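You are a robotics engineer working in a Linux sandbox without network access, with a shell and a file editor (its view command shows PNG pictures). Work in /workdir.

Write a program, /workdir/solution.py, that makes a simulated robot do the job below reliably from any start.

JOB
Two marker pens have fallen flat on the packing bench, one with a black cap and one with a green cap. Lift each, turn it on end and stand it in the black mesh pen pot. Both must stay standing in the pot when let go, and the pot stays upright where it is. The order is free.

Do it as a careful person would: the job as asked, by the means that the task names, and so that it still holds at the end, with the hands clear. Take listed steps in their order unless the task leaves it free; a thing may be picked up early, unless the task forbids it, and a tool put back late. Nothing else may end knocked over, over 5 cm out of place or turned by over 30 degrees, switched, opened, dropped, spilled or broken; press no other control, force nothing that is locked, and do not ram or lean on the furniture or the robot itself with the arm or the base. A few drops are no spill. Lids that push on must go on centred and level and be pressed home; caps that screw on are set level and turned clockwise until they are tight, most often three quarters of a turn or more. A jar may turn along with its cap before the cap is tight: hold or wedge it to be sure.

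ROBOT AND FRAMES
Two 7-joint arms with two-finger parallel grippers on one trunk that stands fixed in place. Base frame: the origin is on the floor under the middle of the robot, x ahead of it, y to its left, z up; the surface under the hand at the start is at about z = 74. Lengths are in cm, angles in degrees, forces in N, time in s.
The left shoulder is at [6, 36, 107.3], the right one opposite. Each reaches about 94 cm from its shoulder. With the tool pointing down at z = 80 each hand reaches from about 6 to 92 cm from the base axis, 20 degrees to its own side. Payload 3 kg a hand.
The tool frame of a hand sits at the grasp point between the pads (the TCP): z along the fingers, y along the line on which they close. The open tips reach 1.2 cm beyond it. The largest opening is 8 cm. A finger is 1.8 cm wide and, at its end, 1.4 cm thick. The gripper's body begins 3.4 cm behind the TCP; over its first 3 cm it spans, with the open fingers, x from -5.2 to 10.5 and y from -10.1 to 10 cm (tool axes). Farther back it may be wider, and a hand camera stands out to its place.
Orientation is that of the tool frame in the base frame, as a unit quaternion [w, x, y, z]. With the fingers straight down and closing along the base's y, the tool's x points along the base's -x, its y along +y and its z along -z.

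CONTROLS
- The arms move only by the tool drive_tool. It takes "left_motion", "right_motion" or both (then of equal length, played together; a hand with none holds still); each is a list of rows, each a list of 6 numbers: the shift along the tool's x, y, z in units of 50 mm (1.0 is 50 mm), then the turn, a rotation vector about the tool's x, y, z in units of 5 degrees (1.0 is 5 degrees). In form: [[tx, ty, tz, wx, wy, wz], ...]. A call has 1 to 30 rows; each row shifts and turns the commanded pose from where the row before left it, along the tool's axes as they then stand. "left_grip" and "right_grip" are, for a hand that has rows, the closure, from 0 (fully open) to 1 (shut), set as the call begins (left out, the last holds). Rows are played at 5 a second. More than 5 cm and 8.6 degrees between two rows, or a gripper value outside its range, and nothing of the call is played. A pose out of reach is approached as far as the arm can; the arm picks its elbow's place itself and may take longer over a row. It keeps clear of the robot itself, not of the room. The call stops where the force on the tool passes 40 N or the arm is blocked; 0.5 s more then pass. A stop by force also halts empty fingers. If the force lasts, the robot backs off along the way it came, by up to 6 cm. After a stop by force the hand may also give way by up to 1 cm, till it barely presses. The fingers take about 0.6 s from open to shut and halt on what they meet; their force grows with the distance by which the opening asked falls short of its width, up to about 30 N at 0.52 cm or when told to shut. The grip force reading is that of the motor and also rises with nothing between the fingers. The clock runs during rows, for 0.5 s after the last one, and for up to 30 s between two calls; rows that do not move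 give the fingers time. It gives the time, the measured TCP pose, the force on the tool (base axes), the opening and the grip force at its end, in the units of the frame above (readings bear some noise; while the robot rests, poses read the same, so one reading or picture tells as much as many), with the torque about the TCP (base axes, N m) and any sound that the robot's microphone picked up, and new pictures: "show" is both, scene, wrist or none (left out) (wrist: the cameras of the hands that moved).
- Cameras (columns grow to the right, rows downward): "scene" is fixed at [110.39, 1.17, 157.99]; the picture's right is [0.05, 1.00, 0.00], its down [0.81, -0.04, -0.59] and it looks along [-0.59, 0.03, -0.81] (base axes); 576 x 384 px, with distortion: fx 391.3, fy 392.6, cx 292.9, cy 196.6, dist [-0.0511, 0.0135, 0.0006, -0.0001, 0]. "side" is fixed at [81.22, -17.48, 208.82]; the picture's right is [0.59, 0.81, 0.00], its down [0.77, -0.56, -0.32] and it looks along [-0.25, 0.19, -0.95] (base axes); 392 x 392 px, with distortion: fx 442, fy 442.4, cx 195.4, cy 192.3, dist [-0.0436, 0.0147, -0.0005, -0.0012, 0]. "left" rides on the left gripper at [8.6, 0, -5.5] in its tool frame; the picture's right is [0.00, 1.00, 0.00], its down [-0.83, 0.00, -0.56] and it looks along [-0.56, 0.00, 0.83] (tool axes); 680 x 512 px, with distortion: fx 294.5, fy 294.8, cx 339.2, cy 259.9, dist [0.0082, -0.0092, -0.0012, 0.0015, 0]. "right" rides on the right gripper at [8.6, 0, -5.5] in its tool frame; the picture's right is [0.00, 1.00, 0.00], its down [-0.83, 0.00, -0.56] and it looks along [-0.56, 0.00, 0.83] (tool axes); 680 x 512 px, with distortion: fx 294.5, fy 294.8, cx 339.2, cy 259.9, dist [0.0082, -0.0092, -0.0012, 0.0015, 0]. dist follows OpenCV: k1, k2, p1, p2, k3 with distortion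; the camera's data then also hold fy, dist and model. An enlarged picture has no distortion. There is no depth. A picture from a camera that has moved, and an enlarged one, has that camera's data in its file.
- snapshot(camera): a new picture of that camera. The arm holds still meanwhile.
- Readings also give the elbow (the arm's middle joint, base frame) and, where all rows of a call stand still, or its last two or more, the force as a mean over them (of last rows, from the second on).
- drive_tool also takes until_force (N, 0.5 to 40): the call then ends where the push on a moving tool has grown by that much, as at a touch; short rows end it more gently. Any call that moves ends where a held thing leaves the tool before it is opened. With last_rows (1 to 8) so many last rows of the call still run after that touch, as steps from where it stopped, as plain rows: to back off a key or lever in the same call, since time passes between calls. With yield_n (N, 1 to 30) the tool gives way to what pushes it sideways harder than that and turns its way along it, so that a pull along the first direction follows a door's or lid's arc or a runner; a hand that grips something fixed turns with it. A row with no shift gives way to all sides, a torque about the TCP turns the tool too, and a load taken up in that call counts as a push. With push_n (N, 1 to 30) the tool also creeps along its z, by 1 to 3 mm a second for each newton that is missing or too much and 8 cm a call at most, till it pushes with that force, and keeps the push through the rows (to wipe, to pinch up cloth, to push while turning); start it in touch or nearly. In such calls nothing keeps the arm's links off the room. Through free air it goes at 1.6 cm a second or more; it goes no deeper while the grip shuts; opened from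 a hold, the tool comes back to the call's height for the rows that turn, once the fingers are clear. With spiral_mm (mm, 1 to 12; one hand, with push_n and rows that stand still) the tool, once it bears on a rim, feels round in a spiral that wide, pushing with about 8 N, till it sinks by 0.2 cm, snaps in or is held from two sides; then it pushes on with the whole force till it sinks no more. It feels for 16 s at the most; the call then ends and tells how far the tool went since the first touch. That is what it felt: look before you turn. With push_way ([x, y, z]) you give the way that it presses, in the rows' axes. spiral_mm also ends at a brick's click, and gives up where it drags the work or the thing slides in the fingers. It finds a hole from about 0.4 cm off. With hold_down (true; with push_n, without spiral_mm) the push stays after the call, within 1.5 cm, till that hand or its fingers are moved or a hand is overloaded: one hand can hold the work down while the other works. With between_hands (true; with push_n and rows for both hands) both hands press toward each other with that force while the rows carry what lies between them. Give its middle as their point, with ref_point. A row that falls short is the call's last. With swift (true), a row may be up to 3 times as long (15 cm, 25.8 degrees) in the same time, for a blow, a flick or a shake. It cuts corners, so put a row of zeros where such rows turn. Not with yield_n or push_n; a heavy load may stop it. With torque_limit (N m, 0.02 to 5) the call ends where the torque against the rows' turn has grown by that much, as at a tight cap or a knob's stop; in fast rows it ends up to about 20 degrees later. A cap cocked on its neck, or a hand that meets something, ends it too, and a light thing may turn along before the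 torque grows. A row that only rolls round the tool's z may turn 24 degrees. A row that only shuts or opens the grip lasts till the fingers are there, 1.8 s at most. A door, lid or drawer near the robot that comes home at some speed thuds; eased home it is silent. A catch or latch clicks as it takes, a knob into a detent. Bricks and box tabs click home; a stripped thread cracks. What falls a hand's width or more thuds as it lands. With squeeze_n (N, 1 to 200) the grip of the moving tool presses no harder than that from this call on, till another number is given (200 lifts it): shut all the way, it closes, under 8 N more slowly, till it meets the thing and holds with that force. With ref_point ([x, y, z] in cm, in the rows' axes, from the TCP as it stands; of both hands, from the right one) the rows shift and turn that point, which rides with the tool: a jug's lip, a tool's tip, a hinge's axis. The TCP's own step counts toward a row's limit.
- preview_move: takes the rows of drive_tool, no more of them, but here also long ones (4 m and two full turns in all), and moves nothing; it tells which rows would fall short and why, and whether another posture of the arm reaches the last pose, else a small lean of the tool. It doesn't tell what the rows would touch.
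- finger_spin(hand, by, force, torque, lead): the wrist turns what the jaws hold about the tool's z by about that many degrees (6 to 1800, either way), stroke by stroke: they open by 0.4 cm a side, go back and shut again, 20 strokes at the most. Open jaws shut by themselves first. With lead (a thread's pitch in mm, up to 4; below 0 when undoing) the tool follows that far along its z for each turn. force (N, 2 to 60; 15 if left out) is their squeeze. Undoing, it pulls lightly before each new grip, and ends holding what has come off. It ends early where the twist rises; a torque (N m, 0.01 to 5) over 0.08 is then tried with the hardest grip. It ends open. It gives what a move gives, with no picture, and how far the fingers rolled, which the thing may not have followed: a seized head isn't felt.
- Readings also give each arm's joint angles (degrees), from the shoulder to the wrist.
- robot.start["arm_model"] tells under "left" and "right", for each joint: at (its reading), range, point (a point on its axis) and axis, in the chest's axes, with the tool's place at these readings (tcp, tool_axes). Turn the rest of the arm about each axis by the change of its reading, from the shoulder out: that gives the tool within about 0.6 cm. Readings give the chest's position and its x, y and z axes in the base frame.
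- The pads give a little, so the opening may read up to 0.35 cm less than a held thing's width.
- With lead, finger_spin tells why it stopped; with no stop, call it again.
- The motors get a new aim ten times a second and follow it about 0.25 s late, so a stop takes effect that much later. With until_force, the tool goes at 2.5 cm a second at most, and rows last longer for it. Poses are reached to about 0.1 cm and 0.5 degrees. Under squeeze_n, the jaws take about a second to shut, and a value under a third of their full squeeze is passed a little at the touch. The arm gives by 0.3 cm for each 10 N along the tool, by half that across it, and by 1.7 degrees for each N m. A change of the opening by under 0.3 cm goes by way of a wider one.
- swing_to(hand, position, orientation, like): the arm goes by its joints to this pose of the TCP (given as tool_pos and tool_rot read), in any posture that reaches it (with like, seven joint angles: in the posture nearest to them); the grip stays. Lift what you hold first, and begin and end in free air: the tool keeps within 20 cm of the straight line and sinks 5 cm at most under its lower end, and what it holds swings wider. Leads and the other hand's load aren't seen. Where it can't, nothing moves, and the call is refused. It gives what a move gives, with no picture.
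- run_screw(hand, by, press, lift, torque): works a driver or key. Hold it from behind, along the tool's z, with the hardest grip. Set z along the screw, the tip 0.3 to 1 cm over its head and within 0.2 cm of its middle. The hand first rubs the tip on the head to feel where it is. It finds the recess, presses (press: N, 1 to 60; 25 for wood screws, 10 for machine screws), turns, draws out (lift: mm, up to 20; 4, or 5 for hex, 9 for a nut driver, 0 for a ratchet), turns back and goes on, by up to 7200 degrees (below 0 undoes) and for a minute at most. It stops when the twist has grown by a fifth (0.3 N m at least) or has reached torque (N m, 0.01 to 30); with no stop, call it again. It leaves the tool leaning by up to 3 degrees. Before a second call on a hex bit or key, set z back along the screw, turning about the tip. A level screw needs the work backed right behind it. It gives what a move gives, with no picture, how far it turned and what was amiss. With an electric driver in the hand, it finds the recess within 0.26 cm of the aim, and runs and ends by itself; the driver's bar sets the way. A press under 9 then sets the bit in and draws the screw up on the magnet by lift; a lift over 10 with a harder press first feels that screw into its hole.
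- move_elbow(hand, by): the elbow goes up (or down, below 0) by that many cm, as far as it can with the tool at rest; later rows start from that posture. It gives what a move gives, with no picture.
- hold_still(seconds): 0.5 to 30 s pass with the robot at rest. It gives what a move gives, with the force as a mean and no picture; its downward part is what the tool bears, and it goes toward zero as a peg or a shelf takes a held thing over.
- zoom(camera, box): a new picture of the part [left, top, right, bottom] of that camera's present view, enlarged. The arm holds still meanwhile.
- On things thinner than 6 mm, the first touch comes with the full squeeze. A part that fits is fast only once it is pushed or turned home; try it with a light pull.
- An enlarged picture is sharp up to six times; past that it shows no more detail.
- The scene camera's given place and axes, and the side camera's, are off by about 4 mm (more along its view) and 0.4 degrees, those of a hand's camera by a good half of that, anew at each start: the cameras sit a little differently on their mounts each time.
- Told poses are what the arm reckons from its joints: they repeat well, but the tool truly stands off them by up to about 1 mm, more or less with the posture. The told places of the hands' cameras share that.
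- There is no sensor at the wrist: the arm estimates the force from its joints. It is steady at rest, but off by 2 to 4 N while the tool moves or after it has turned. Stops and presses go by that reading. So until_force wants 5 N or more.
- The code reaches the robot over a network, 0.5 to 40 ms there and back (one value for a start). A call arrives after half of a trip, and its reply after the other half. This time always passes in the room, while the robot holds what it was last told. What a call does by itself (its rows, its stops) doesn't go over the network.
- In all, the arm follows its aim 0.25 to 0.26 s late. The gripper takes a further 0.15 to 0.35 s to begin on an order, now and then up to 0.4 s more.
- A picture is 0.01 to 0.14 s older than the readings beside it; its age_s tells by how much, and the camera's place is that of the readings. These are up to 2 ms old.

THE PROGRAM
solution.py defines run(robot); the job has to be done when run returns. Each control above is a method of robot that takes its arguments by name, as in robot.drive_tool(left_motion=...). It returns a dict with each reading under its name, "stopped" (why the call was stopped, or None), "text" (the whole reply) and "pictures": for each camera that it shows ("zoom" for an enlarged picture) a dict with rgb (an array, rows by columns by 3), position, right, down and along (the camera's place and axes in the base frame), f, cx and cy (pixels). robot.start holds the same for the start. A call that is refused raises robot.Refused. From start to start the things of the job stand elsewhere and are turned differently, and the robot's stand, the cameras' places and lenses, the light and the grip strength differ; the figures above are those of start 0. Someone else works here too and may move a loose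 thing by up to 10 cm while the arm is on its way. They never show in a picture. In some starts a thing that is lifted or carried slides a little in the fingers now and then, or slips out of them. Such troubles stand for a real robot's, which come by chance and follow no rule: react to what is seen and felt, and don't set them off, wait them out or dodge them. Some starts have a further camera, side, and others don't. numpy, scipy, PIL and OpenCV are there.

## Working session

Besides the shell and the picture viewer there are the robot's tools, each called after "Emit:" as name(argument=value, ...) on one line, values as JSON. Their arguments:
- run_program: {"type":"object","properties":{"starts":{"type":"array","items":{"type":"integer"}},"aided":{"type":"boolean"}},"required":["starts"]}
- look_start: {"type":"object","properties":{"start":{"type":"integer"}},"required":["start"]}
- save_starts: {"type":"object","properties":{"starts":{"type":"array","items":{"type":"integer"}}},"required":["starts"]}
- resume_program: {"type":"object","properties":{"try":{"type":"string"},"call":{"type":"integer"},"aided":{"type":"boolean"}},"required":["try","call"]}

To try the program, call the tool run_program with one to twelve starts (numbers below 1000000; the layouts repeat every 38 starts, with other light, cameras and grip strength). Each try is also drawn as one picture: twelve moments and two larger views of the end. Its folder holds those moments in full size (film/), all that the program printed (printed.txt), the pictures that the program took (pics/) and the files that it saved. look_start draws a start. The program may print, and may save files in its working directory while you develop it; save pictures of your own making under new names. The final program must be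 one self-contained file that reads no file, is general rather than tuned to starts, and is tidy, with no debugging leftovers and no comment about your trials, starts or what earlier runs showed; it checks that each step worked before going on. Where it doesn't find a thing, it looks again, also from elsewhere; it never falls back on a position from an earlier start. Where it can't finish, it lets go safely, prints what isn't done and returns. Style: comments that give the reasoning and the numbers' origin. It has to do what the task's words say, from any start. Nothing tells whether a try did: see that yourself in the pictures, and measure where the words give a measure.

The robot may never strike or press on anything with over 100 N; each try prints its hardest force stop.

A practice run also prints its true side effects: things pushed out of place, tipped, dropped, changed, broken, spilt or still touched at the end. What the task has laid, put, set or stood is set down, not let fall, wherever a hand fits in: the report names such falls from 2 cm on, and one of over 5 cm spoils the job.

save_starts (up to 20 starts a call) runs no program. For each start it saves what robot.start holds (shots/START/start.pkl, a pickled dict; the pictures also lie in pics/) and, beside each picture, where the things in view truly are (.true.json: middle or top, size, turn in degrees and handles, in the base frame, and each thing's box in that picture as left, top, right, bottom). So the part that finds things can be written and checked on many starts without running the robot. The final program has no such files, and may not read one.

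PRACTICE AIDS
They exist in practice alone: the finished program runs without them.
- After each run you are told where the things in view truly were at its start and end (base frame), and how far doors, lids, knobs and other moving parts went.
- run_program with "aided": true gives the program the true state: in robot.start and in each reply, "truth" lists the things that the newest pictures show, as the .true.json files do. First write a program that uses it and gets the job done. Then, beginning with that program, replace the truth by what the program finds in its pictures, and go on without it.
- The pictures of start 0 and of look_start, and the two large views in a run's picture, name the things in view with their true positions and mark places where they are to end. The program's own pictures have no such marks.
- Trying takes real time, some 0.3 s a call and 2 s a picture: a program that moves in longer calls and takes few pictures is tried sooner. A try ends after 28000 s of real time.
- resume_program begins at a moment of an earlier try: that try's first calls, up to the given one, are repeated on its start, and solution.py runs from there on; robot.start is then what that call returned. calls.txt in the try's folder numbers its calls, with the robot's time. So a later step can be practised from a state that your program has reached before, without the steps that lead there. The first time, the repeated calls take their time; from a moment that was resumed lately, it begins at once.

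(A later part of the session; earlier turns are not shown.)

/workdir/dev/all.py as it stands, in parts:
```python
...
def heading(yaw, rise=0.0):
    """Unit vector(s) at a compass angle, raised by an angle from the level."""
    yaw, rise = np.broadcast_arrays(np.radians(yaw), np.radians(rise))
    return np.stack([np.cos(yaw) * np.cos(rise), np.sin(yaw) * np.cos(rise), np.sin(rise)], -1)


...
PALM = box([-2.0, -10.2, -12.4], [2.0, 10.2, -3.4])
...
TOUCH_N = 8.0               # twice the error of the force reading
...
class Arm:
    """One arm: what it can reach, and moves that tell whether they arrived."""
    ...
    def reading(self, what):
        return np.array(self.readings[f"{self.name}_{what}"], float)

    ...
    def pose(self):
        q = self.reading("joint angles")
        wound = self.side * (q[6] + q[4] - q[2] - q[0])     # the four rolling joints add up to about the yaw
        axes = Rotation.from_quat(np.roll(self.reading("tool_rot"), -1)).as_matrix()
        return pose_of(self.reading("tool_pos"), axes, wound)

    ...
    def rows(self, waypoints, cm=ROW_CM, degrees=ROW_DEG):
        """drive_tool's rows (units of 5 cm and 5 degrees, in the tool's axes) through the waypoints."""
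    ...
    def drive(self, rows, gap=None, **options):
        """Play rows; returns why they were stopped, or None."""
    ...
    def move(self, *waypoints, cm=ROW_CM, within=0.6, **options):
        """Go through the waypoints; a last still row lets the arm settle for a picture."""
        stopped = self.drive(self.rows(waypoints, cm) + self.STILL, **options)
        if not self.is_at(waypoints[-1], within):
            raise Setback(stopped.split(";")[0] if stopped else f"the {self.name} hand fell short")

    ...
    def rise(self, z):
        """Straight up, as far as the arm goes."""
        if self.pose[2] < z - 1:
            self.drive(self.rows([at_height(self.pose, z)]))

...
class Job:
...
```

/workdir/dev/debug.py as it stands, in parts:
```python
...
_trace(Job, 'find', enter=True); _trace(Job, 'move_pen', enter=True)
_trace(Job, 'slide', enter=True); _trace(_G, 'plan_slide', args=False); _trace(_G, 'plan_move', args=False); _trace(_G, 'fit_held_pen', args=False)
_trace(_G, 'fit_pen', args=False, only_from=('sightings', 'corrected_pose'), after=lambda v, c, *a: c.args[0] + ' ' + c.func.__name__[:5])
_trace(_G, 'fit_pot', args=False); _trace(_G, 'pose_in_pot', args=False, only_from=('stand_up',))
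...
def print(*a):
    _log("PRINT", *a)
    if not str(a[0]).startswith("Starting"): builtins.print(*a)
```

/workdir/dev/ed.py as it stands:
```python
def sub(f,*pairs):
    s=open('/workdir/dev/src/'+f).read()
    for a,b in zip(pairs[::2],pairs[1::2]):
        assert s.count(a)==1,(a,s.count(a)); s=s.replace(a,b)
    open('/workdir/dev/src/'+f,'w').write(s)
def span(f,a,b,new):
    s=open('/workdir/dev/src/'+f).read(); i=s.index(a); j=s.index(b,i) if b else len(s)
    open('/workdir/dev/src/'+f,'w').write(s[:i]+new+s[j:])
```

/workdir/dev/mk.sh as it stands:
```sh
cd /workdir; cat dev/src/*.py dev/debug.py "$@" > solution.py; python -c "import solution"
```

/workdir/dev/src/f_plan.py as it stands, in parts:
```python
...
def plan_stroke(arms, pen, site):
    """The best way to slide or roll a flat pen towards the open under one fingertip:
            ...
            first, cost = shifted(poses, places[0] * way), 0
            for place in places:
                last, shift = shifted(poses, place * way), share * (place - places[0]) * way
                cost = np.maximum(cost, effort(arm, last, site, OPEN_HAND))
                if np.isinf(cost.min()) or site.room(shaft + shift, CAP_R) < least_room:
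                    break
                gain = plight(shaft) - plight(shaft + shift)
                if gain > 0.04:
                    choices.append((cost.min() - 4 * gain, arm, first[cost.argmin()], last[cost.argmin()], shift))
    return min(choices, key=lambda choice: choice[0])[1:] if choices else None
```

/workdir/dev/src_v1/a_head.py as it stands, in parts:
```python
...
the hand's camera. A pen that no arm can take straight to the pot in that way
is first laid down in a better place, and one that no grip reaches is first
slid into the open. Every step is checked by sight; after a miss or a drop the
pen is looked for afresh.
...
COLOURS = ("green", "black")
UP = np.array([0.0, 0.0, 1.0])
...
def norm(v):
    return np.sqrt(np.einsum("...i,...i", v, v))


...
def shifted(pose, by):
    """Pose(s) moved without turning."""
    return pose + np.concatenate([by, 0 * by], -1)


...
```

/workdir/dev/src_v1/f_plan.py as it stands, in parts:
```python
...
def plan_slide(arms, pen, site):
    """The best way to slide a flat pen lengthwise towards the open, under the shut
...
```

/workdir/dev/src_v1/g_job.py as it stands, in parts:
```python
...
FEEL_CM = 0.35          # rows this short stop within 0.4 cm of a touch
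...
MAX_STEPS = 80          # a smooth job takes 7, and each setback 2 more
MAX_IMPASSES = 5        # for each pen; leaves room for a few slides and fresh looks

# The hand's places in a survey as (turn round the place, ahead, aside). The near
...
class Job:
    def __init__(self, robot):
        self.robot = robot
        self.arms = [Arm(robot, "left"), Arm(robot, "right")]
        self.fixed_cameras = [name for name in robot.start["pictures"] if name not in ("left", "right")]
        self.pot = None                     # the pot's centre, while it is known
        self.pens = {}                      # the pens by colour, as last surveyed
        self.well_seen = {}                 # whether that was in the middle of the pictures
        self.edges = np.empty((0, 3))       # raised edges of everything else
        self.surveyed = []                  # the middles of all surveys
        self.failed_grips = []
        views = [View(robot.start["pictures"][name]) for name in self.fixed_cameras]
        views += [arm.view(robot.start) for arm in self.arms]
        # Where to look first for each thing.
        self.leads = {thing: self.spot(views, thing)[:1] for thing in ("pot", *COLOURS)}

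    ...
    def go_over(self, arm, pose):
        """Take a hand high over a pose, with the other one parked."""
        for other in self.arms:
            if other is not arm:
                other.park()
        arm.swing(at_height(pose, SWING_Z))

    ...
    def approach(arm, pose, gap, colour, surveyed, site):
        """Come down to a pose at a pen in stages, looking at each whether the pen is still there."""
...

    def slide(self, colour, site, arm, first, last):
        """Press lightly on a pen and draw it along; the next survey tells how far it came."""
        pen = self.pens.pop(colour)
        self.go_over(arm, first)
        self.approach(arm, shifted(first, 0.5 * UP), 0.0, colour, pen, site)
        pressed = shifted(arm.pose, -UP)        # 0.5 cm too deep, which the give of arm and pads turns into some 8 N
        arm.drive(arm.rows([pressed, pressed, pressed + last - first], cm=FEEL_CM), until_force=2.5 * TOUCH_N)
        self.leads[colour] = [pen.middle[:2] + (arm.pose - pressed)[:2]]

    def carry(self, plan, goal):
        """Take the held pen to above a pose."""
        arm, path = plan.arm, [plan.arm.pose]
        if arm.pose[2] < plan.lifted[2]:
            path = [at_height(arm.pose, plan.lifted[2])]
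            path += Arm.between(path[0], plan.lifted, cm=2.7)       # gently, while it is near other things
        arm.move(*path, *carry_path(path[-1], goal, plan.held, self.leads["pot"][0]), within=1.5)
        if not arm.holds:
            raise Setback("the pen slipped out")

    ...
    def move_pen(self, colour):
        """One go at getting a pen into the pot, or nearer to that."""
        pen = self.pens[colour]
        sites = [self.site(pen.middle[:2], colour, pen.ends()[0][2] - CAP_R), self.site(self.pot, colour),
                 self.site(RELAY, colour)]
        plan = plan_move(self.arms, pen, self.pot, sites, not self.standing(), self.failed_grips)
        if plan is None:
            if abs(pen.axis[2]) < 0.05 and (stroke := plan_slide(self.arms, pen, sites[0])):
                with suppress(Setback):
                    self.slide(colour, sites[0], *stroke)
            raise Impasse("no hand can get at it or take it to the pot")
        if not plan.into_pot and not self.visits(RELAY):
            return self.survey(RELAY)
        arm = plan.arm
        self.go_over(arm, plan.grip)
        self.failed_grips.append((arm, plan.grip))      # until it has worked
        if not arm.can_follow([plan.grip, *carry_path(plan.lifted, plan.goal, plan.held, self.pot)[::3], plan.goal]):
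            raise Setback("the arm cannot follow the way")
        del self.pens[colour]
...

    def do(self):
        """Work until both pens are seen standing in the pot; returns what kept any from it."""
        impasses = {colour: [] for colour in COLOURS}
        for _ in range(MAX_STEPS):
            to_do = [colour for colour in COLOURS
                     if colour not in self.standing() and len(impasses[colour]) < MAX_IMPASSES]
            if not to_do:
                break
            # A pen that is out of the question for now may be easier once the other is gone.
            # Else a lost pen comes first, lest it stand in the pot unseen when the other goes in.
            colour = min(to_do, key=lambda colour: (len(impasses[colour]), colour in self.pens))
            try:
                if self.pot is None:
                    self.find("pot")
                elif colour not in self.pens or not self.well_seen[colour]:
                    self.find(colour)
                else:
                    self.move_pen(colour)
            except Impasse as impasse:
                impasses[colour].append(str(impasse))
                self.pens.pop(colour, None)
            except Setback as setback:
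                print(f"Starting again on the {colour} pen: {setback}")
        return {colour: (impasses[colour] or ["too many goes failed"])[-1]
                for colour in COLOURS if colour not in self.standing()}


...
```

View /workdir/dev/m1.png

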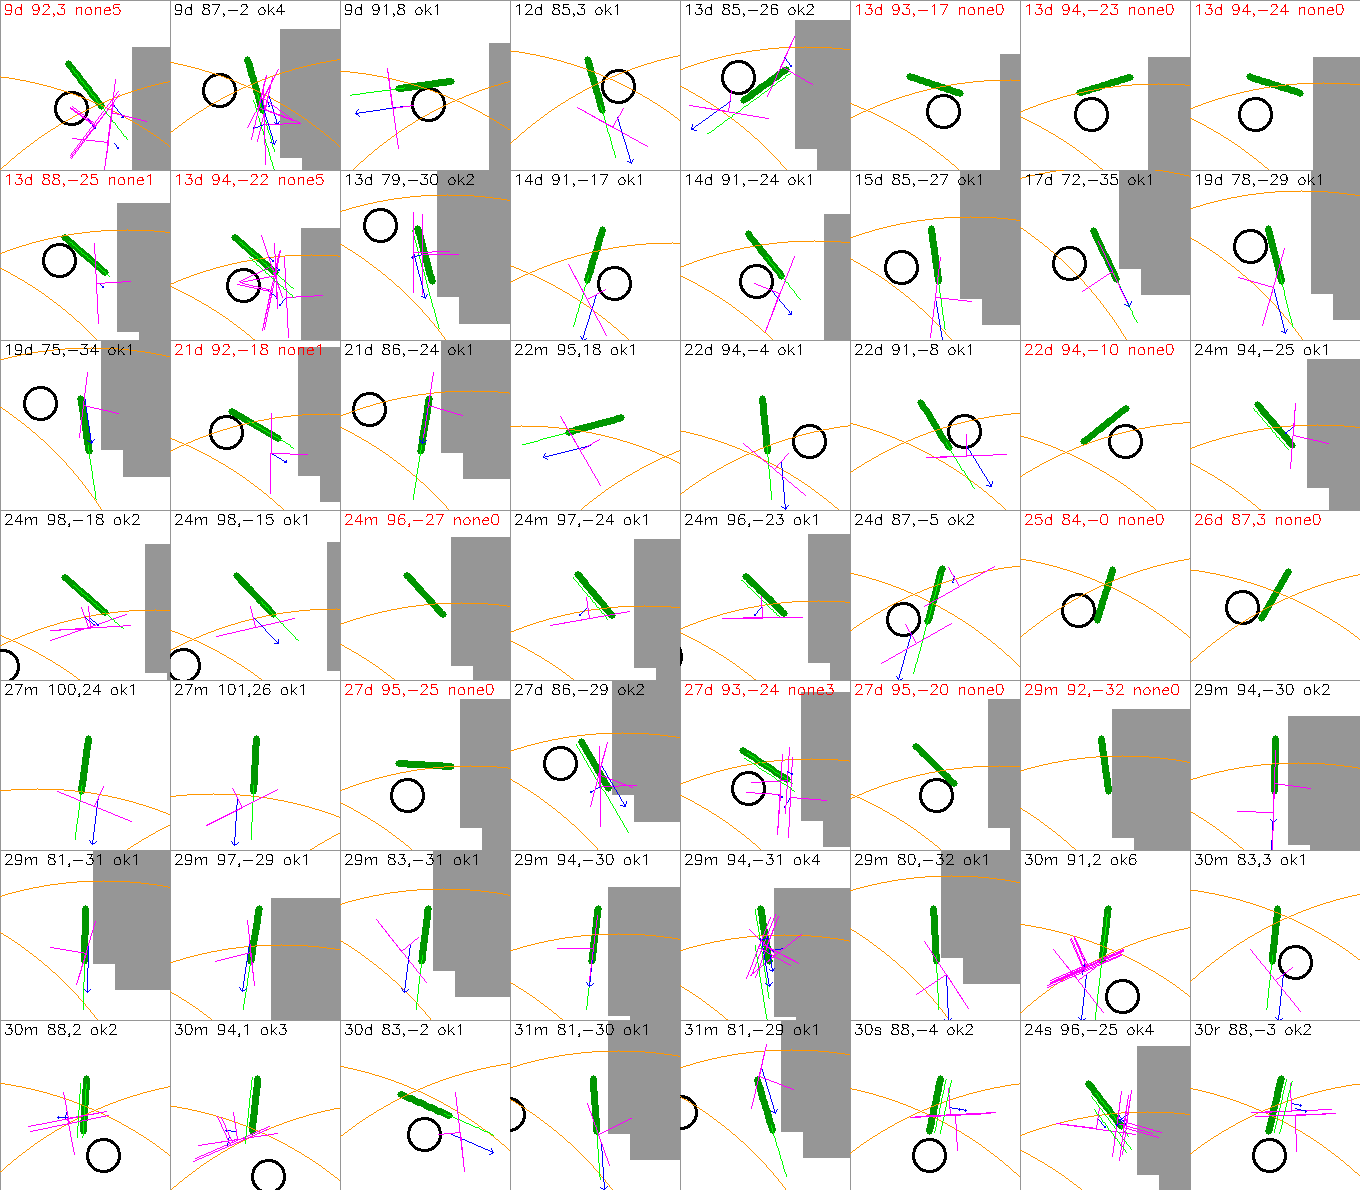

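```bash
cd /workdir/dev; cat > /tmp/e3.py <<'EOF'
import sys; sys.path.insert(0,'/workdir/dev')
from ed import *
sub('f_plan.py','cost.min() - 4 * gain','cost.min() - 6 * gain')
span('g_job.py','    def slide(self','    def carry(self','''    def stroke(self, colour, site, arm, first, last, shift):
        """Press lightly on a pen and draw it along; the next survey tells how far it came."""
        pen = self.pens.pop(colour)
        self.strokes_left[colour] -= 1
        self.go_over(arm, first)
        self.approach(arm, shifted(first, 0.5 * UP), Arm.MAX_GAP, colour, pen, site)
        pressed = shifted(arm.pose, -UP)        # 0.5 cm too deep, which the give of arm and pads turns into some 8 N
        arm.drive(arm.rows([pressed, pressed, pressed + last - first], cm=FEEL_CM), until_force=2.5 * TOUCH_N)
        self.leads[colour] = [(pen.middle + shift)[:2]]

''')
sub('g_job.py','''            if abs(pen.axis[2]) < 0.05 and (stroke := plan_slide(self.arms, pen, sites[0])):
                with suppress(Setback):
                    self.slide(colour, sites[0], *stroke)
''','''            is_flat = abs(pen.axis[2]) < 0.05
            if is_flat and self.strokes_left[colour] and (stroke := plan_stroke(self.arms, pen, sites[0])):
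                return self.stroke(colour, sites[0], *stroke)
''',
'''MAX_IMPASSES = 5        # for each pen; leaves room for a few slides and fresh looks
''','''MAX_IMPASSES = 4        # for each pen; a fresh look may show a way where the last did not
MAX_STROKES = 8         # for each pen; enough to roll it by half of the hand's width
''',
'''        self.failed_grips = []
''','''        self.failed_grips = []
        self.strokes_left = dict.fromkeys(COLOURS, MAX_STROKES)
''',
'''            # Else a lost pen comes first, lest it stand in the pot unseen when the other goes in.
            colour = min(to_do, key=lambda colour: (len(impasses[colour]), colour in self.pens))
''','''            colour = min(to_do, key=lambda colour: (len(impasses[colour]), self.turn(colour)))
''',
'''    def do(self):
''','''    def turn(self, colour):
        """A lost pen comes first, lest it stand in the pot unseen when the other goes in. Next comes
        one within a hand's width of the pot, where the other would then stick out in the hand's way."""
        if colour not in self.pens or self.pot is None:
            return 0
        return 1 if norm(self.pens[colour].middle[:2] - self.pot) < np.ptp(PALM[:, 1]) else 2

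    def do(self):
''')
sub('a_head.py','''no grip reaches is first
slid into the open.''','''no grip reaches is first
slid or rolled into the open.''')
EOF
python /tmp/e3.py; sed -i "s/_trace(Job, 'slide', enter=True); _trace(_G, 'plan_slide', args=False)/_trace(Job, 'stroke', enter=True); _trace(_G, 'plan_stroke', args=False)/; s/'corrected_pose'/'corrected'/" debug.py; sh mk.sh; cat x_force_slide.py brief.py
```

```text
_pm = plan_move; _n = {}
def plan_move(arms, pen, pot, sites, empty, fg):
    _n[0] = _n.get(0, 0) + 1
    return None if _n[0] <= 3 else _pm(arms, pen, pot, sites, empty, fg)
import sys,glob,re
for d in sorted(glob.glob('/workdir/runs/'+sys.argv[1]),key=lambda d:(d.split('/')[-1][:3],int(d.split('start')[1]))):
    o=[]; stage=''
    if not glob.glob(d+'/log.txt'): print(d.split('/')[-1],'NO LOG'); continue
    for l in open(d+'/log.txt'):
        if 'plan_move' in l:
            m=re.search(r'Plan\((\w)\w+ \[(.*?)\] gap(\S+) pot=(\w)',l); o.append('NOPLAN' if not m else f"{m[1].upper()}{'' if m[4]=='T' else '-relay'}({float(m[2].split()[4]):.0f},{m[3]})".replace('(-42,4.3)',''))
        elif '> slide' in l: stage='slide'; o.append('SLIDE')
        elif '> pick_up' in l: stage='pick'
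        elif '> stand_up' in l: stage='carry'
        elif '> lay_down' in l: stage='lay'
        elif 'pose_in_pot' in l: stage='INSERT'
        elif '> survey' in l: o.append('s')
        elif 'PRINT' in l:
            t=l.split('PRINT ')[1].strip(); t=t.split('pen: ')[-1]
            o.append(f'slip@{stage}' if 'left the tool' in t or 'slipped' in t else 'moved' if 'pen is no longer' in t else 'OK' if t.startswith('Both') else f'[{stage}: {t}]')
        elif '! find' in l or 'REFUSED' in l or 'Error' in l: o.append('['+l[7:90].strip()+']')
        elif '. drive' in l and 'force on' in l: o.append(f'touch@{stage}')
        elif '. drive' in l and 'blocked' in l: o.append(f'blocked@{stage}')
    print(d.split('/')[-1],' '.join(o)[:600])
```

Emit:
run_program(starts=[30,68,106,144], aided=true)

```text
start 30: the program ran to its end; ended at 327 s after 200 calls; force stops 0; side effects: none; picture: runs/027_start30/film.png
truly, at the start (base frame, cm): marker pen middle [85.0, 23.1, 74.9], turned 38.0 degrees; pot of pens top [75.7, -2.1, 74.4], turned 83.0 degrees; marker pen middle [88.4, -3.6, 74.9], turned -12.0 degrees; pen pot middle [75.7, -2.1, 78.9], turned 83.0 degrees
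truly, at the end (base frame, cm): marker pen middle [73.9, -1.2, 81.1], turned -32.0 degrees; pot of pens top [75.6, -2.1, 74.4], turned 83.0 degrees; marker pen middle [77.4, -3.1, 81.1], turned -33.0 degrees
truly, parts that move: small box lid turns from 0 (shut) to 125 (open) degrees: -0 at the start, -0 to -0 on the way, -0 at the end
Both pens stand in the pot.

start 68: the program ran to its end; ended at 226 s after 151 calls; force stops 0; side effects: none; picture: runs/027_start68/film.png
truly, at the start (base frame, cm): marker pen middle [85.0, 23.1, 74.9], turned 38.0 degrees; pot of pens top [75.7, -2.1, 74.4], turned 83.0 degrees; marker pen middle [88.4, -3.6, 74.9], turned -12.0 degrees; pen pot middle [75.7, -2.1, 78.9], turned 83.0 degrees; tare button middle [75.5, -57.0, 77.7], slid to -0.0 (shut 0.0, open 0.3); small box lid middle [80.9, 57.6, 79.5], turned to -0.0 degrees (shut 0.0, open 125.0); parcel scale middle [91.7, -49.5, 77.0], turned -90.0 degrees; small box middle [83.1, 57.5, 77.5], turned -92.0 degrees
truly, at the end (base frame, cm): marker pen middle [77.6, -3.2, 81.1], turned 150.0 degrees; pot of pens top [75.7, -2.1, 74.4], turned 83.0 degrees; marker pen middle [88.4, -0.6, 74.9], turned -8.0 degrees
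truly, parts that move: tare button slides from 0 (shut) to 3 (open) mm: -0 at the start, -0 to -0 on the way, -0 at the end; small box lid turns from 0 (shut) to 125 (open) degrees: -0 at the start, -0 to -0 on the way, -0 at the end
Not done: the green pen does not stand in the pot; no hand can get at it or take it to the pot.

start 106: the program ran to its end; ended at 223 s after 151 calls; force stops 0; side effects: none; picture: runs/027_start106/film.png
truly, at the start (base frame, cm): marker pen middle [85.0, 23.1, 74.9], turned 38.0 degrees; pot of pens top [75.7, -2.1, 74.4], turned 83.0 degrees; marker pen middle [88.4, -3.6, 74.9], turned -12.0 degrees; pen pot middle [75.7, -2.1, 78.9], turned 83.0 degrees; tare button middle [75.5, -57.0, 77.7], slid to -0.0 (shut 0.0, open 0.3)
truly, at the end (base frame, cm): marker pen middle [77.6, -3.1, 81.1], turned 150.0 degrees; pot of pens top [75.7, -2.1, 74.4], turned 83.0 degrees; marker pen middle [88.3, -0.6, 74.9], turned -7.0 degrees
truly, parts that move: tare button slides from 0 (shut) to 3 (open) mm: -0 at the start, -0 to -0 on the way, -0 at the end; small box lid turns from 0 (shut) to 125 (open) degrees: -0 at the start, -0 to -0 on the way, -0 at the end
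Not done: the green pen does not stand in the pot; no hand can get at it or take it to the pot.

start 144: the program ran to its end; ended at 339 s after 224 calls; force stops 0; side effects: none; picture: runs/027_start144/film.png
truly, at the start (base frame, cm): marker pen middle [85.0, 23.1, 74.9], turned 38.0 degrees; pot of pens top [75.7, -2.1, 74.4], turned 83.0 degrees; marker pen middle [88.4, -3.6, 74.9], turned -12.0 degrees; pen pot middle [75.7, -2.1, 78.9], turned 83.0 degrees
truly, at the end (base frame, cm): marker pen middle [77.6, -3.0, 81.2], turned 149.0 degrees; pot of pens top [75.7, -2.1, 74.4], turned 83.0 degrees; marker pen middle [86.8, -1.6, 75.0], turned -20.0 degrees
truly, parts that move: tare button slides from 0 (shut) to 3 (open) mm: -0 at the start, -0 to -0 on the way, -0 at the end; small box lid turns from 0 (shut) to 125 (open) degrees: -0 at the start, -0 to -0 on the way, -0 at the end
Not done: the green pen does not stand in the pot; no hand can get at it or take it to the pot.
```

```bash
cd /workdir/dev; sed -i "s/'> slide'/'> stroke'/" brief.py; python brief.py '027*'; for n in 30 68 144; do echo == $n; grep 'plan_stroke\|survey ->\|PRINT' ../runs/027_start$n/log.txt | sed 's/blackPen([^)]*)//; s/mar\[85.0, 23.1[^ ]* [^ ]*//; s/standing.*||/||/; s/pen\[75.*//' | cut -c1-200 | head -22; done
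```

```text
027_start30 s s s NOPLAN SLIDE s NOPLAN SLIDE s NOPLAN SLIDE s NOPLAN SLIDE s L-relay(-16,8.0) s L-relay(-16,8.0) s L s L s OK
027_start68 s s s NOPLAN SLIDE s NOPLAN SLIDE s NOPLAN L s s NOPLAN s NOPLAN s s s NOPLAN [INSERT: Not done: the green pen does not stand in the pot; no hand can get at it or take it to the pot.]
027_start106 s s s NOPLAN SLIDE s NOPLAN SLIDE s NOPLAN L s s NOPLAN s NOPLAN s s s NOPLAN [INSERT: Not done: the green pen does not stand in the pot; no hand can get at it or take it to the pot.]
027_start144 s s s s s NOPLAN SLIDE s NOPLAN SLIDE s NOPLAN SLIDE s NOPLAN L slip@carry s L s s NOPLAN s s s NOPLAN s NOPLAN [INSERT: Not done: the green pen does not stand in the pot; no hand can get at it or take it to the pot.]
== 30
  19.1   survey -> None [6.0s] #0 pot [75.54 -2.09] greenPen([88.32 -3.49 74.9 ] yaw-13 rise0) ||  mar[88.4, -3.6, 74.9]y-12t0 
  36.5   survey -> None [1.4s] #1 pot [75.54 -2.09] greenPen([88.32 -3.49 74.9 ] yaw-13 rise0)  ||  mar[88.4, -3.6, 74.9]y-12t0 
  49.1   survey -> None [2.0s] #2 pot [75.54 -2.09] greenPen([88.24 -3.47 74.9 ] yaw-13 rise0)  ||  mar[88.4, -3.6, 74.9]y-12t0 
  49.1   plan_stroke  -> ([ 88.71  -7.49  77.29 181.68 -30.     0.  ], [ 88.07 -10.21  77.29 181.68 -30.     0.  ], [-0.32 -1.36  0.  ]) [1.3s] 
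  79.2   survey -> None [2.0s] #3 pot [75.54 -2.09] greenPen([89.   -0.17 74.9 ] yaw-12 rise0)  ||  mar[89.2, -0.1, 74.8]y-10t145 
  79.2   plan_stroke  -> ([ 85.17  -2.06  79.88  33.06   0.   -35.  ], [ 83.7   -1.75  79.88  33.06   0.   -35.  ], [-1.47  0.31 -0.  ]) [1.1s] 
 108.4   survey -> None [2.0s] #4 pot [75.54 -2.09] greenPen([88.47  0.16 74.9 ] yaw-7 rise0)  ||  mar[88.3, 0.2, 74.8]y-6t162 
 108.4   plan_stroke  -> ([  86.76    4.97   77.29 -171.54  -30.      0.  ], [  85.27    5.14   77.29 -171.54  -30.      0.  ], [-1.49  0.17 -0.  ]) [1.2s] 
 137.0   survey -> None [2.1s] #5 pot [75.54 -2.09] greenPen([87.28  0.28 74.9 ] yaw-7 rise0)  ||  mar[87.1, 0.4, 74.8]y-6t162 
 137.0   plan_stroke  -> ([  86.7     4.26   77.29 -171.77  -30.      0.  ], [  87.03    7.04   77.29 -171.77  -30.      0.  ], [ 0.17  1.39 -0.  ]) [1.3s] 
 167.9   survey -> None [1.8s] #6 pot [75.54 -2.09] greenPen([87.85  6.33 74.9 ] yaw-4 rise0)  ||  mar[87.7, 6.3, 74.8]y-3t145 
 178.2   survey -> None [1.3s] #7 pot [75.54 -2.09] greenPen([87.85  6.33 74.9 ] yaw-4 rise0)  ||  mar[87.7, 6.3, 74.8]y-3t145 
 218.1   survey -> None [2.1s] #8 pot [75.54 -2.09] greenPen([55.65  5.4  74.9 ] yaw-1 rise0)  ||  mar[55.6, 5.4, 74.9]y-2t179 
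 263.5   survey -> None [6.1s] #9 pot [75.39 -2.1 ] greenPen([77.26 -3.16 81.12] yaw-32 rise77)  ||  mar[77.4, -3.1, 81.1]y-33t103 
 318.9   survey -> None [6.1s] #10 pot [75.43 -2.09] greenPen([77.22 -3.19 81.15] yaw-31 rise77)  || mar[73.9, -1.2, 81.1]y-32t90 mar[77.4, -3.1, 81.1]y-33t103 
 327.4 PRINT Both pens stand in the pot.
== 68
  19.2   survey -> None [6.0s] #0 pot [75.64 -2.14] greenPen([88.47 -3.52 74.9 ] yaw-13 rise0) ||  mar[88.4, -3.6, 74.9]y-12t0 
  36.1   survey -> None [1.4s] #1 pot [75.64 -2.14] greenPen([88.47 -3.52 74.9 ] yaw-13 rise0)  ||  mar[88.4, -3.6, 74.9]y-12t0 
  48.7   survey -> None [2.1s] #2 pot [75.64 -2.14] greenPen([88.39 -3.53 74.9 ] yaw-13 rise0)  ||  mar[88.4, -3.6, 74.9]y-12t0 
  48.7   plan_stroke  -> ([ 87.73  -7.27  77.29 182.12 -30.     0.  ], [ 87.11 -10.    77.29 182.12 -30.     0.  ], [-0.31 -1.36  0.  ]) [1.2s] 
  79.1   survey -> None [2.0s] #3 pot [75.64 -2.14] greenPen([89.09 -0.25 74.9 ] yaw-12 rise0)  ||  mar[89.2, -0.1, 74.8]y-11t145 
  79.1   plan_stroke  -> ([ 85.25  -2.12  79.88  32.83   0.   -35.  ], [ 83.78  -1.81  79.88  32.83   0.   -35.  ], [-1.47  0.32 -0.  ]) [1.1s] 
 108.3   survey -> None [2.1s] #4 pot [75.64 -2.14] greenPen([88.57 -0.8  74.9 ] yaw-8 rise0)  ||  mar[88.4, -0.6, 74.9]y-8t144 
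 108.3   plan_stroke  -> None [1.1s] 
 158.1   survey -> None [4.9s] #5 pot [75.64 -2.16] greenPen([88.44 -0.77 74.9 ] yaw-9 rise0)  || mar[77.6, -3.2, 81.1]y150t78 mar[88.4, -0.6, 74.9]y-8t144 
 169.7   survey -> None [1.4s] #6 pot [75.64 -2.16]  greenPen([88.3  -0.82 74.9 ] yaw-9 rise0) || mar[77.6, -3.2, 81.1]y150t78 mar[88.4, -0.6, 74.9]y-8t144 
 169.7   plan_stroke  -> None [1.1s] 
 180.1   survey -> None [1.3s] #7 pot [75.64 -2.16]  greenPen([88.32 -0.88 74.9 ] yaw-9 rise0) || mar[77.6, -3.2, 81.1]y150t78 mar[88.4, -0.6, 74.9]y-8t144 
 180.1   plan_stroke  -> None [1.1s] 
 191.1   survey -> None [3.8s] #8 pot [75.64 -2.16]  || mar[77.6, -3.2, 81.1]y150t78 mar[88.4, -0.6, 74.9]y-8t144 
 208.4   survey -> None [5.2s] #9 pot [75.63 -2.12] greenPen([88.41 -0.71 74.9 ] yaw-8 rise0)  || mar[77.6, -3.2, 81.1]y150t78 mar[88.4, -0.6, 74.9]y-8t144 
 220.5   survey -> None [1.4s] #10 pot [75.63 -2.12]  greenPen([88.29 -0.8  74.9 ] yaw-9 rise0) || mar[77.6, -3.2, 81.1]y150t78 mar[88.4, -0.6, 74.9]y-8t144 
 220.5   plan_stroke  -> None [1.2s] 
 226.4 PRINT Not done: the green pen does not stand in the pot; no hand can get at it or take it to the pot.
== 144
  17.7   survey -> None [2.2s] #0 pot None  ||  mar[88.4, -3.6, 74.9]y-12t0
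  33.4   survey -> None [2.1s] #1 pot None  ||  mar[88.4, -3.6, 74.9]y-12t0
  58.7   survey -> None [5.6s] #2 pot [75.58 -2.32] greenPen([88.38 -3.74 74.9 ] yaw-13 rise0) ||  mar[88.4, -3.6, 74.9]y-12t0 
  75.9   survey -> None [1.2s] #3 pot [75.58 -2.32] greenPen([88.38 -3.74 74.9 ] yaw-13 rise0)  ||  mar[88.4, -3.6, 74.9]y-12t0 
  87.1   survey -> None [2.0s] #4 pot [75.58 -2.32] greenPen([88.18 -3.76 74.9 ] yaw-13 rise0)  ||  mar[88.4, -3.6, 74.9]y-12t0 
  87.1   plan_stroke  -> ([ 88.65  -7.78  77.29 181.64 -30.     0.  ], [ 88.01 -10.5   77.29 181.64 -30.     0.  ], [-0.32 -1.36  0.  ]) [1.2s] 
 117.7   survey -> None [2.0s] #5 pot [75.58 -2.32] greenPen([88.92 -0.54 74.9 ] yaw-12 rise0)  ||  mar[89.2, -0.1, 74.8]y-11t145 
 117.7   plan_stroke  -> ([ 85.08  -2.41  79.88  32.84   0.   -35.  ], [ 83.61  -2.1   79.88  32.84   0.   -35.  ], [-1.47  0.32 -0.  ]) [1.1s] 
 151.8   survey -> None [2.1s] #6 pot [75.58 -2.32] greenPen([87.57 -2.13 74.9 ] yaw-21 rise0)  ||  mar[87.7, -2.0, 75.0]y-20t36 
 151.8   plan_stroke  -> ([ 88.49  -6.74  77.29 189.11 -30.     0.  ], [ 87.09  -6.21  77.29 189.11 -30.     0.  ], [-1.4   0.53 -0.  ]) [1.3s] 
 183.5   survey -> None [2.0s] #7 pot [75.58 -2.32] greenPen([86.56 -1.79 74.9 ] yaw-22 rise0)  ||  mar[86.8, -1.6, 75.0]y-20t36 
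 183.5   plan_stroke  -> None [1.3s] 
 207.9 PRINT Starting again on the black pen: stopped in row 7 (left hand): the held thing left the tool
 218.2   survey -> None [1.3s] #8 pot [75.58 -2.32]  || mar[83.3, 23.1, 74.9]y34t0 mar[86.8, -1.6, 75.0]y-20t36 
 266.2   survey -> None [6.4s] #9 pot [75.61 -2.35] greenPen([86.72 -1.67 74.9 ] yaw-23 rise0)  || mar[77.6, -3.0, 81.2]y149t78 mar[86.8, -1.6, 75.0]y-20t36 
 279.5   survey -> None [1.5s] #10 pot [75.61 -2.35]  greenPen([86.63 -1.85 74.9 ] yaw-20 rise0) || mar[77.6, -3.0, 81.2]y149t78 mar[86.8, -1.6, 75.0]y-20t36 
 279.5   plan_stroke  -> None [1.3s] 
 291.0   survey -> None [4.0s] #11 pot [75.61 -2.35]  || mar[77.6, -3.0, 81.2]y149t78 mar[86.8, -1.6, 75.0]y-20t36 
 308.7   survey -> None [5.9s] #12 pot [75.58 -2.33] greenPen([86.72 -1.7  74.9 ] yaw-21 rise0)  || mar[77.6, -3.0, 81.2]y149t78 mar[86.8, -1.6, 75.0]y-20t36 
 321.6   survey -> None [1.4s] #13 pot [75.58 -2.33]  greenPen([86.57 -1.74 74.9 ] yaw-22 rise0) || mar[77.6, -3.0, 81.2]y149t78 mar[86.8, -1.6, 75.0]y-20t36 
 321.6   plan_stroke  -> None [1.3s] 
 332.5   survey -> None [1.4s] #14 pot [75.58 -2.33]  greenPen([86.6  -1.86 74.9 ] yaw-20 rise0) || mar[77.6, -3.0, 81.2]y149t78 mar[86.8, -1.6, 75.0]y-20t36 
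```

```bash
cd /workdir/dev; for n in 68; do grep -A22 '> stroke' ../runs/027_start$n/log.txt | sed 's/mar\[85.0, 23.1[^ ]* [^ ]*//; s/pen\[75.*//; s/ q \[[^]]*\]//' | cut -c1-170 | grep -v 'survey' | head -44; done; head -12 ../runs/027_start144/log.txt | cut -c1-200 | grep -v drive; grep 'fit_pot\|> survey' ../runs/027_start144/log.txt | head -8
```

```text
  48.7   > stroke green right [ 87.73  -7.27  77.29 182.12 -30.     0.  ] [ 87.11 -10.    77.29 182.12 -30.     0.  ] [-0.31 -1.36  0.  ]
  57.5       . swing r 0 [87.76, -7.25, 98.07] gap 7.99 0.1 F [-4.5, 1.7, -1.4]  
  58.8       . drive r 4 [87.69, -7.31, 84.68] gap 7.99 0.0 F [-2.0, 1.7, -1.9]  
  58.8       look 14  mar[88.4, -3.6, 74.9]y-12t0 
  58.8     fit_pen  -> (Pen([88.44 -3.4  74.9 ] yaw-12 rise0), 0.98) [0.1s] green pen_p
  62.5       . drive r 15 [87.77, -7.06, 80.35] gap 7.99 0.1 F [0.0, -0.3, 2.4]  
  62.5       look 15  mar[88.4, -3.6, 74.9]y-12t0 
  62.5     fit_pen  -> (Pen([88.41 -3.39 74.9 ] yaw-12 rise0), 0.97) [0.1s] green pen_p
  65.1       . drive r 10 [87.74, -7.15, 77.72] gap 7.99 0.0 F [0.4, 1.3, -2.6]  
  65.1       look 16  mar[88.4, -3.6, 74.9]y-12t0 
  65.1     fit_pen  -> (Pen([88.38 -3.4  74.9 ] yaw-12 rise0), 0.78) [0.1s] green pen_p
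  68.4       . drive r 13 [87.2, -9.75, 77.26] gap 7.99 0.0 F [-2.5, 3.9, 7.2]  
  68.4 > find green
  69.9       . drive r 5 [87.33, -9.71, 97.48] gap 7.99 0.1 F [-0.3, 0.6, -0.2]  
  73.7       . swing r 0 [68.79, -18.76, 101.05] gap 7.99 0.0 F [1.6, -1.3, 0.9]  
  74.4       . drive r 1 [68.81, -18.76, 101.03] gap 7.99 0.0 F [2.1, -1.3, 0.7]  
  76.0       . drive r 5 [79.91, -20.63, 100.98] gap 7.99 0.2 F [1.6, -0.5, 0.0]  
  77.8       . drive r 6 [70.59, -7.61, 101.03] gap 7.99 0.0 F [-0.5, 0.2, -0.7]  
  79.1       . drive r 4 [73.64, -15.28, 100.99] gap 7.99 0.0 F [1.5, -1.0, -1.1]  
  79.1     fit_pot  -> ([75.59 -2.18], 0.49) [0.1s] 
  79.1     fit_pen  -> (Pen([89.13 -0.21 74.85] yaw-12 rise1), 0.99) [0.2s] green pen_p
  79.1     fit_pen  -> (Pen([89.13 -0.21 74.85] yaw-12 rise1), 0.99) [0.2s] green pen_p
--
  79.1   > stroke green left [ 85.25  -2.12  79.88  32.83   0.   -35.  ] [ 83.78  -1.81  79.88  32.83   0.   -35.  ] [-1.47  0.32 -0.  ]
  85.5       . swing r 0 [39.97, -48.03, 104.01] gap 7.99 0.1 F [2.8, -0.5, 0.6]  
  89.2       . swing l 0 [85.25, -2.12, 98.01] gap 7.99 0.0 F [-0.7, 4.0, 1.3]  
  90.5       . drive l 4 [85.28, -2.12, 87.34] gap 7.99 0.1 F [-2.5, 3.4, 1.2]  
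  90.5       look 21  mar[89.2, -0.1, 74.8]y-11t145 
  94.1       . drive l 15 [85.16, -2.14, 82.92] gap 7.99 0.1 F [1.7, -2.1, 1.3]  
  94.1       look 22  mar[89.2, -0.1, 74.8]y-11t145 
  96.7       . drive l 10 [85.27, -2.12, 80.35] gap 7.99 0.0 F [-1.1, -0.1, -1.1]  
  96.7       look 23  mar[89.2, -0.1, 74.8]y-11t145 
  99.0       . drive l 9 [83.95, -1.71, 79.7] gap 7.94 0.0 F [3.0, 2.3, 3.9]  
  99.0 > find green
 100.3       . drive l 4 [83.92, -1.74, 97.53] gap 7.99 0.1 F [2.0, 2.0, -0.2]  
 102.9       . swing l 0 [67.97, 15.86, 100.99] gap 7.99 0.1 F [1.1, -3.2, -1.1]  
 103.6       . drive l 1 [67.97, 15.86, 100.99] gap 7.99 0.0 F [1.0, -3.2, -0.9]  
 105.2       . drive l 5 [69.19, 4.54, 100.96] gap 7.99 0.0 F [0.0, -3.0, -1.8]  
 106.9       . drive l 6 [79.32, 17.06, 100.97] gap 7.99 0.2 F [-0.6, -1.3, -1.6]  
 108.3       . drive l 4 [72.65, 12.15, 101.04] gap 7.99 0.0 F [0.8, -0.8, -2.8]  
 108.3     fit_pot  -> ([75.72 -2.09], 0.49) [0.1s] 
 108.3     fit_pen  -> (Pen([88.49 -0.73 75.01] yaw-8 rise1), 0.98) [0.2s] green pen_p
 108.3     fit_pen  -> (Pen([88.49 -0.73 75.  ] yaw-8 rise1), 0.98) [0.2s] green pen_p
 108.3     fit_pen  -> (Pen([96.55 -1.84 74.43] yaw168 rise19), 0.36) [0.2s] green pen_p
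   0.0 > find pot
   0.0   > survey [ 86.6 -64.4] pot
   3.7       . swing l 0 [39.96, 47.96, 104.03] q [-19, -32, 0, 154, 0, 57, -19] gap 8.0 0.1 F [1.3, -0.8, -0.9]  
   6.5       . swing r 0 [68.39, -73.81, 101.04] q [-36, 32, 3, 83, 11, 59, -66] gap 8.0 0.0 F [0.2, 0.9, -0.5]  
  17.7     fit_pot  -> ([ 96.18 -75.35], 0.08) [0.2s] 
  17.7     fit_pen  -> (Pen([ 77.56 -46.93  74.29] yaw-51 rise9), 0.56) [0.3s] black pen_p
   0.0   > survey [ 86.6 -64.4] pot
  17.7     fit_pot  -> ([ 96.18 -75.35], 0.08) [0.2s] 
  17.7   > survey [ 86.6 -64.4] pot
  33.4     fit_pot  -> ([ 97.44 -70.21], 0.11) [0.2s] 
  40.5   > survey [75.2 -2. ] pot
  58.7     fit_pot  -> ([75.58 -2.32], 0.44) [0.2s] 
  58.7   > survey [84.74 23.08] black
  75.9   > survey [88.38 -3.74] green
```

```bash
cd /workdir/dev; for n in 30 106 144; do echo == $n; grep -A14 '> stroke' ../runs/027_start$n/log.txt | grep -B3 -A1 '> find' | grep -v 'find\|^--\|fit_pen' | sed 's/mar\[85.0, 23.1[^ ]* [^ ]*//; s/pen\[75.*//; s/ q \[[^]]*\]//' | cut -c1-170; done; grep -n "swing\|drive" ../runs/027_start68/calls.txt | sed -n 24,34p | cut -c1-200; ls ../runs/027_start68/film
```

```text
== 30
  65.5       look 16  mar[88.4, -3.6, 74.9]y-12t0 
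  68.5       . drive r 12 [88.26, -10.19, 77.19] gap 8.0 0.1 F [-1.8, 0.9, 5.7]  
  68.5   > survey [87.91 -4.84] green
  96.9       . drive l 10 [85.35, -1.94, 80.32] gap 8.0 0.1 F [0.7, -0.9, 0.1]  
  96.9       look 23  mar[89.2, -0.1, 74.8]y-10t145 
  99.3       . drive l 9 [83.96, -1.56, 79.49] gap 7.98 0.0 F [1.4, 1.0, 2.3]  
  99.3   > survey [87.53  0.14] green
 123.8       look 30  mar[88.3, 0.2, 74.8]y-6t162 
 126.2       . drive l 9 [85.27, 5.1, 77.15] gap 8.0 0.0 F [2.4, 0.5, 3.5]  
 126.2   > survey [86.98  0.33] green
 153.2       look 37  mar[87.1, 0.4, 74.8]y-6t162 
 156.4       . drive l 13 [87.07, 6.94, 77.32] gap 7.98 0.0 F [-1.9, 1.0, 6.1]  
 156.4   > survey [87.45  1.67] green
== 106
  62.8       look 16  mar[88.4, -3.6, 74.9]y-12t0 
  65.8       . drive r 12 [87.17, -9.92, 77.21] gap 7.99 0.0 F [-2.7, -0.4, 6.4]  
  65.8   > survey [88.13 -4.96] green
  94.2       . drive l 10 [85.24, -2.15, 80.43] gap 7.99 0.1 F [-0.2, 0.3, 0.1]  
  94.2       look 23  mar[89.2, -0.1, 74.8]y-11t145 
  96.5       . drive l 9 [83.77, -1.87, 79.58] gap 7.97 0.0 F [1.9, 0.1, 2.4]  
  96.5   > survey [87.74  0.01] green
== 144
 103.5       look 29  mar[88.4, -3.6, 74.9]y-12t0 
 106.8       . drive r 13 [88.31, -10.25, 77.23] gap 8.0 0.1 F [-1.1, 2.0, 5.4]  
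 106.8   > survey [87.85 -5.13] green
 135.2       . drive l 9 [85.06, -2.42, 80.4] gap 8.0 0.1 F [0.0, 0.1, 0.9]  
 135.2       look 36  mar[89.2, -0.1, 74.8]y-11t145 
 137.6       . drive l 9 [83.65, -2.06, 79.73] gap 7.96 0.0 F [3.3, -0.7, 4.1]  
 137.6   > survey [87.45 -0.22] green
 169.4       . drive r 10 [88.61, -6.52, 77.71] gap 8.0 0.0 F [-0.3, 0.6, -0.6]  
 169.4       look 43  mar[87.7, -2.0, 75.0]y-20t36 
 171.8       . drive r 9 [87.42, -6.1, 77.11] gap 7.98 0.2 F [2.5, -1.6, 4.6]  
 171.8   > survey [86.17 -1.6 ] green
40:40 65.1 s drive_tool
42:42 68.4 s drive_tool
43:43 69.9 s drive_tool
44:44 73.7 s swing_to
45:45 74.4 s drive_tool
47:47 76.0 s drive_tool
49:49 77.8 s drive_tool
51:51 79.1 s drive_tool
53:53 85.5 s swing_to
54:54 89.2 s swing_to
55:55 90.5 s drive_tool
00_0s.png
01_28s.png
02_40s.png
03_62s.png
04_74s.png
05_91s.png
06_103s.png
07_125s.png
08_140s.png
09_175s.png
10_197s.png
11_226s.png
```

```bash
cd /workdir; cat > dev/x_roll.py <<'EOF'

def _run(robot):
    job=Job(robot); arm=job.arms[1]
    def rep(tag):
        t=robot.snapshot(camera='right')['truth']
        print(tag,arm.pose[:3],arm.reading('force'),[(x['centre'],x['yaw'],x['tilt']) for x in t if x['name'] in('marker pen',) and x['centre'][1]<10])
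        return [x for x in t if x['name']=='marker pen' and x['centre'][1]<10][0]
    P0=np.array([87.8,-7.35,77.29,183.,-30.,0]); P=P0
    job.go_over(arm,P)
    for travel,fast in ((2.8,0),(2.0,0),(2.0,0),(1.6,1)):
        arm.move(shifted(P,3*UP),gap=8.0); t=rep('over')
        P=shifted(P0,np.r_[np.array(t['centre'][:2])-[88.4,-3.6],0])
        a=shifted(P,-.5*UP); b=shifted(a,travel*heading(-102.))
        arm.drive(arm.rows([shifted(P,2*UP),a,a,b],cm=FEEL_CM),until_force=20); rep('stroked')
        robot.hold_still(seconds=2); rep('paused')
        if fast: arm.rise(98)
        else: arm.drive(arm.rows([shifted(b,1.5*UP)],cm=FEEL_CM))
        rep('lifted')
EOF
sh dev/mk.sh dev/x_roll.py
```

```text
(no output)
```

Emit:
run_program(starts=[68], aided=true)

```text
start 68: the program ran to its end; ended at 27 s after 19 calls; force stops 0; side effects: none; picture: runs/028_start68/film.png
truly, at the start (base frame, cm): marker pen middle [85.0, 23.1, 74.9], turned 38.0 degrees; pot of pens top [75.7, -2.1, 74.4], turned 83.0 degrees; marker pen middle [88.4, -3.6, 74.9], turned -12.0 degrees; pen pot middle [75.7, -2.1, 78.9], turned 83.0 degrees; tare button middle [75.5, -57.0, 77.7], slid to -0.0 (shut 0.0, open 0.3); small box lid middle [80.9, 57.6, 79.5], turned to -0.0 degrees (shut 0.0, open 125.0); parcel scale middle [91.7, -49.5, 77.0], turned -90.0 degrees; small box middle [83.1, 57.5, 77.5], turned -92.0 degrees
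truly, at the end (base frame, cm): marker pen middle [85.0, 23.1, 74.9], turned 38.0 degrees; pot of pens top [75.7, -2.1, 74.4], turned 83.0 degrees; marker pen middle [89.2, -0.2, 74.8], turned -11.0 degrees; pen pot middle [75.7, -2.1, 78.9], turned 83.0 degrees
truly, parts that move: tare button slides from 0 (shut) to 3 (open) mm: -0 at the start, -0 to -0 on the way, -0 at the end; small box lid turns from 0 (shut) to 125 (open) degrees: -0 at the start, -0 to -0 on the way, -0 at the end
over [87.79 -7.38 80.36] [-1.9  5.1  0.1] [([88.4, -3.6, 74.9], -12.0, 0)]
stroked [87.16 -9.9  77.28] [-0.3 -1.6  5. ] [([88.1, -4.9, 74.9], -13.0, 86)]
paused [87.16 -9.9  77.28] [-0.3 -1.6  5. ] [([88.1, -4.9, 74.9], -13.0, 87)]
lifted [ 87.19 -10.2   77.76] [ 0.6 -1.  -2.7] [([88.9, -1.6, 75.0], -12.0, 117)]
over [87.73 -7.42 80.35] [-0.1 -3.2 -0.8] [([89.2, -0.2, 74.8], -11.0, 145)]
stroked [88.37 -4.57 79.55] [-0.8  0.5 -2. ] [([89.2, -0.2, 74.8], -11.0, 145)]
paused [88.37 -4.57 79.55] [-0.8  0.5 -2. ] [([89.2, -0.2, 74.8], -11.0, 145)]
lifted [88.18 -5.97 78.2 ] [1.5 0.7 0. ] [([89.2, -0.2, 74.8], -11.0, 145)]
CRASH Setback('the right hand fell short')
```

```bash
cd /workdir; sed -i 's/((2.8,0),(2.0,0),(2.0,0),(1.6,1))/((1.5,0),(1.5,1),(1.8,1),(1.8,1),(1.8,1),(1.8,0),(2.1,1),(2.1,1),(2.1,0))/; /hold_still/d; s/shifted(b,1.5\*UP)/shifted(arm.pose,1.5*UP)/; /rep(.lifted.)/d' dev/x_roll.py; sh dev/mk.sh dev/x_roll.py
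```

```text
(no output)
```

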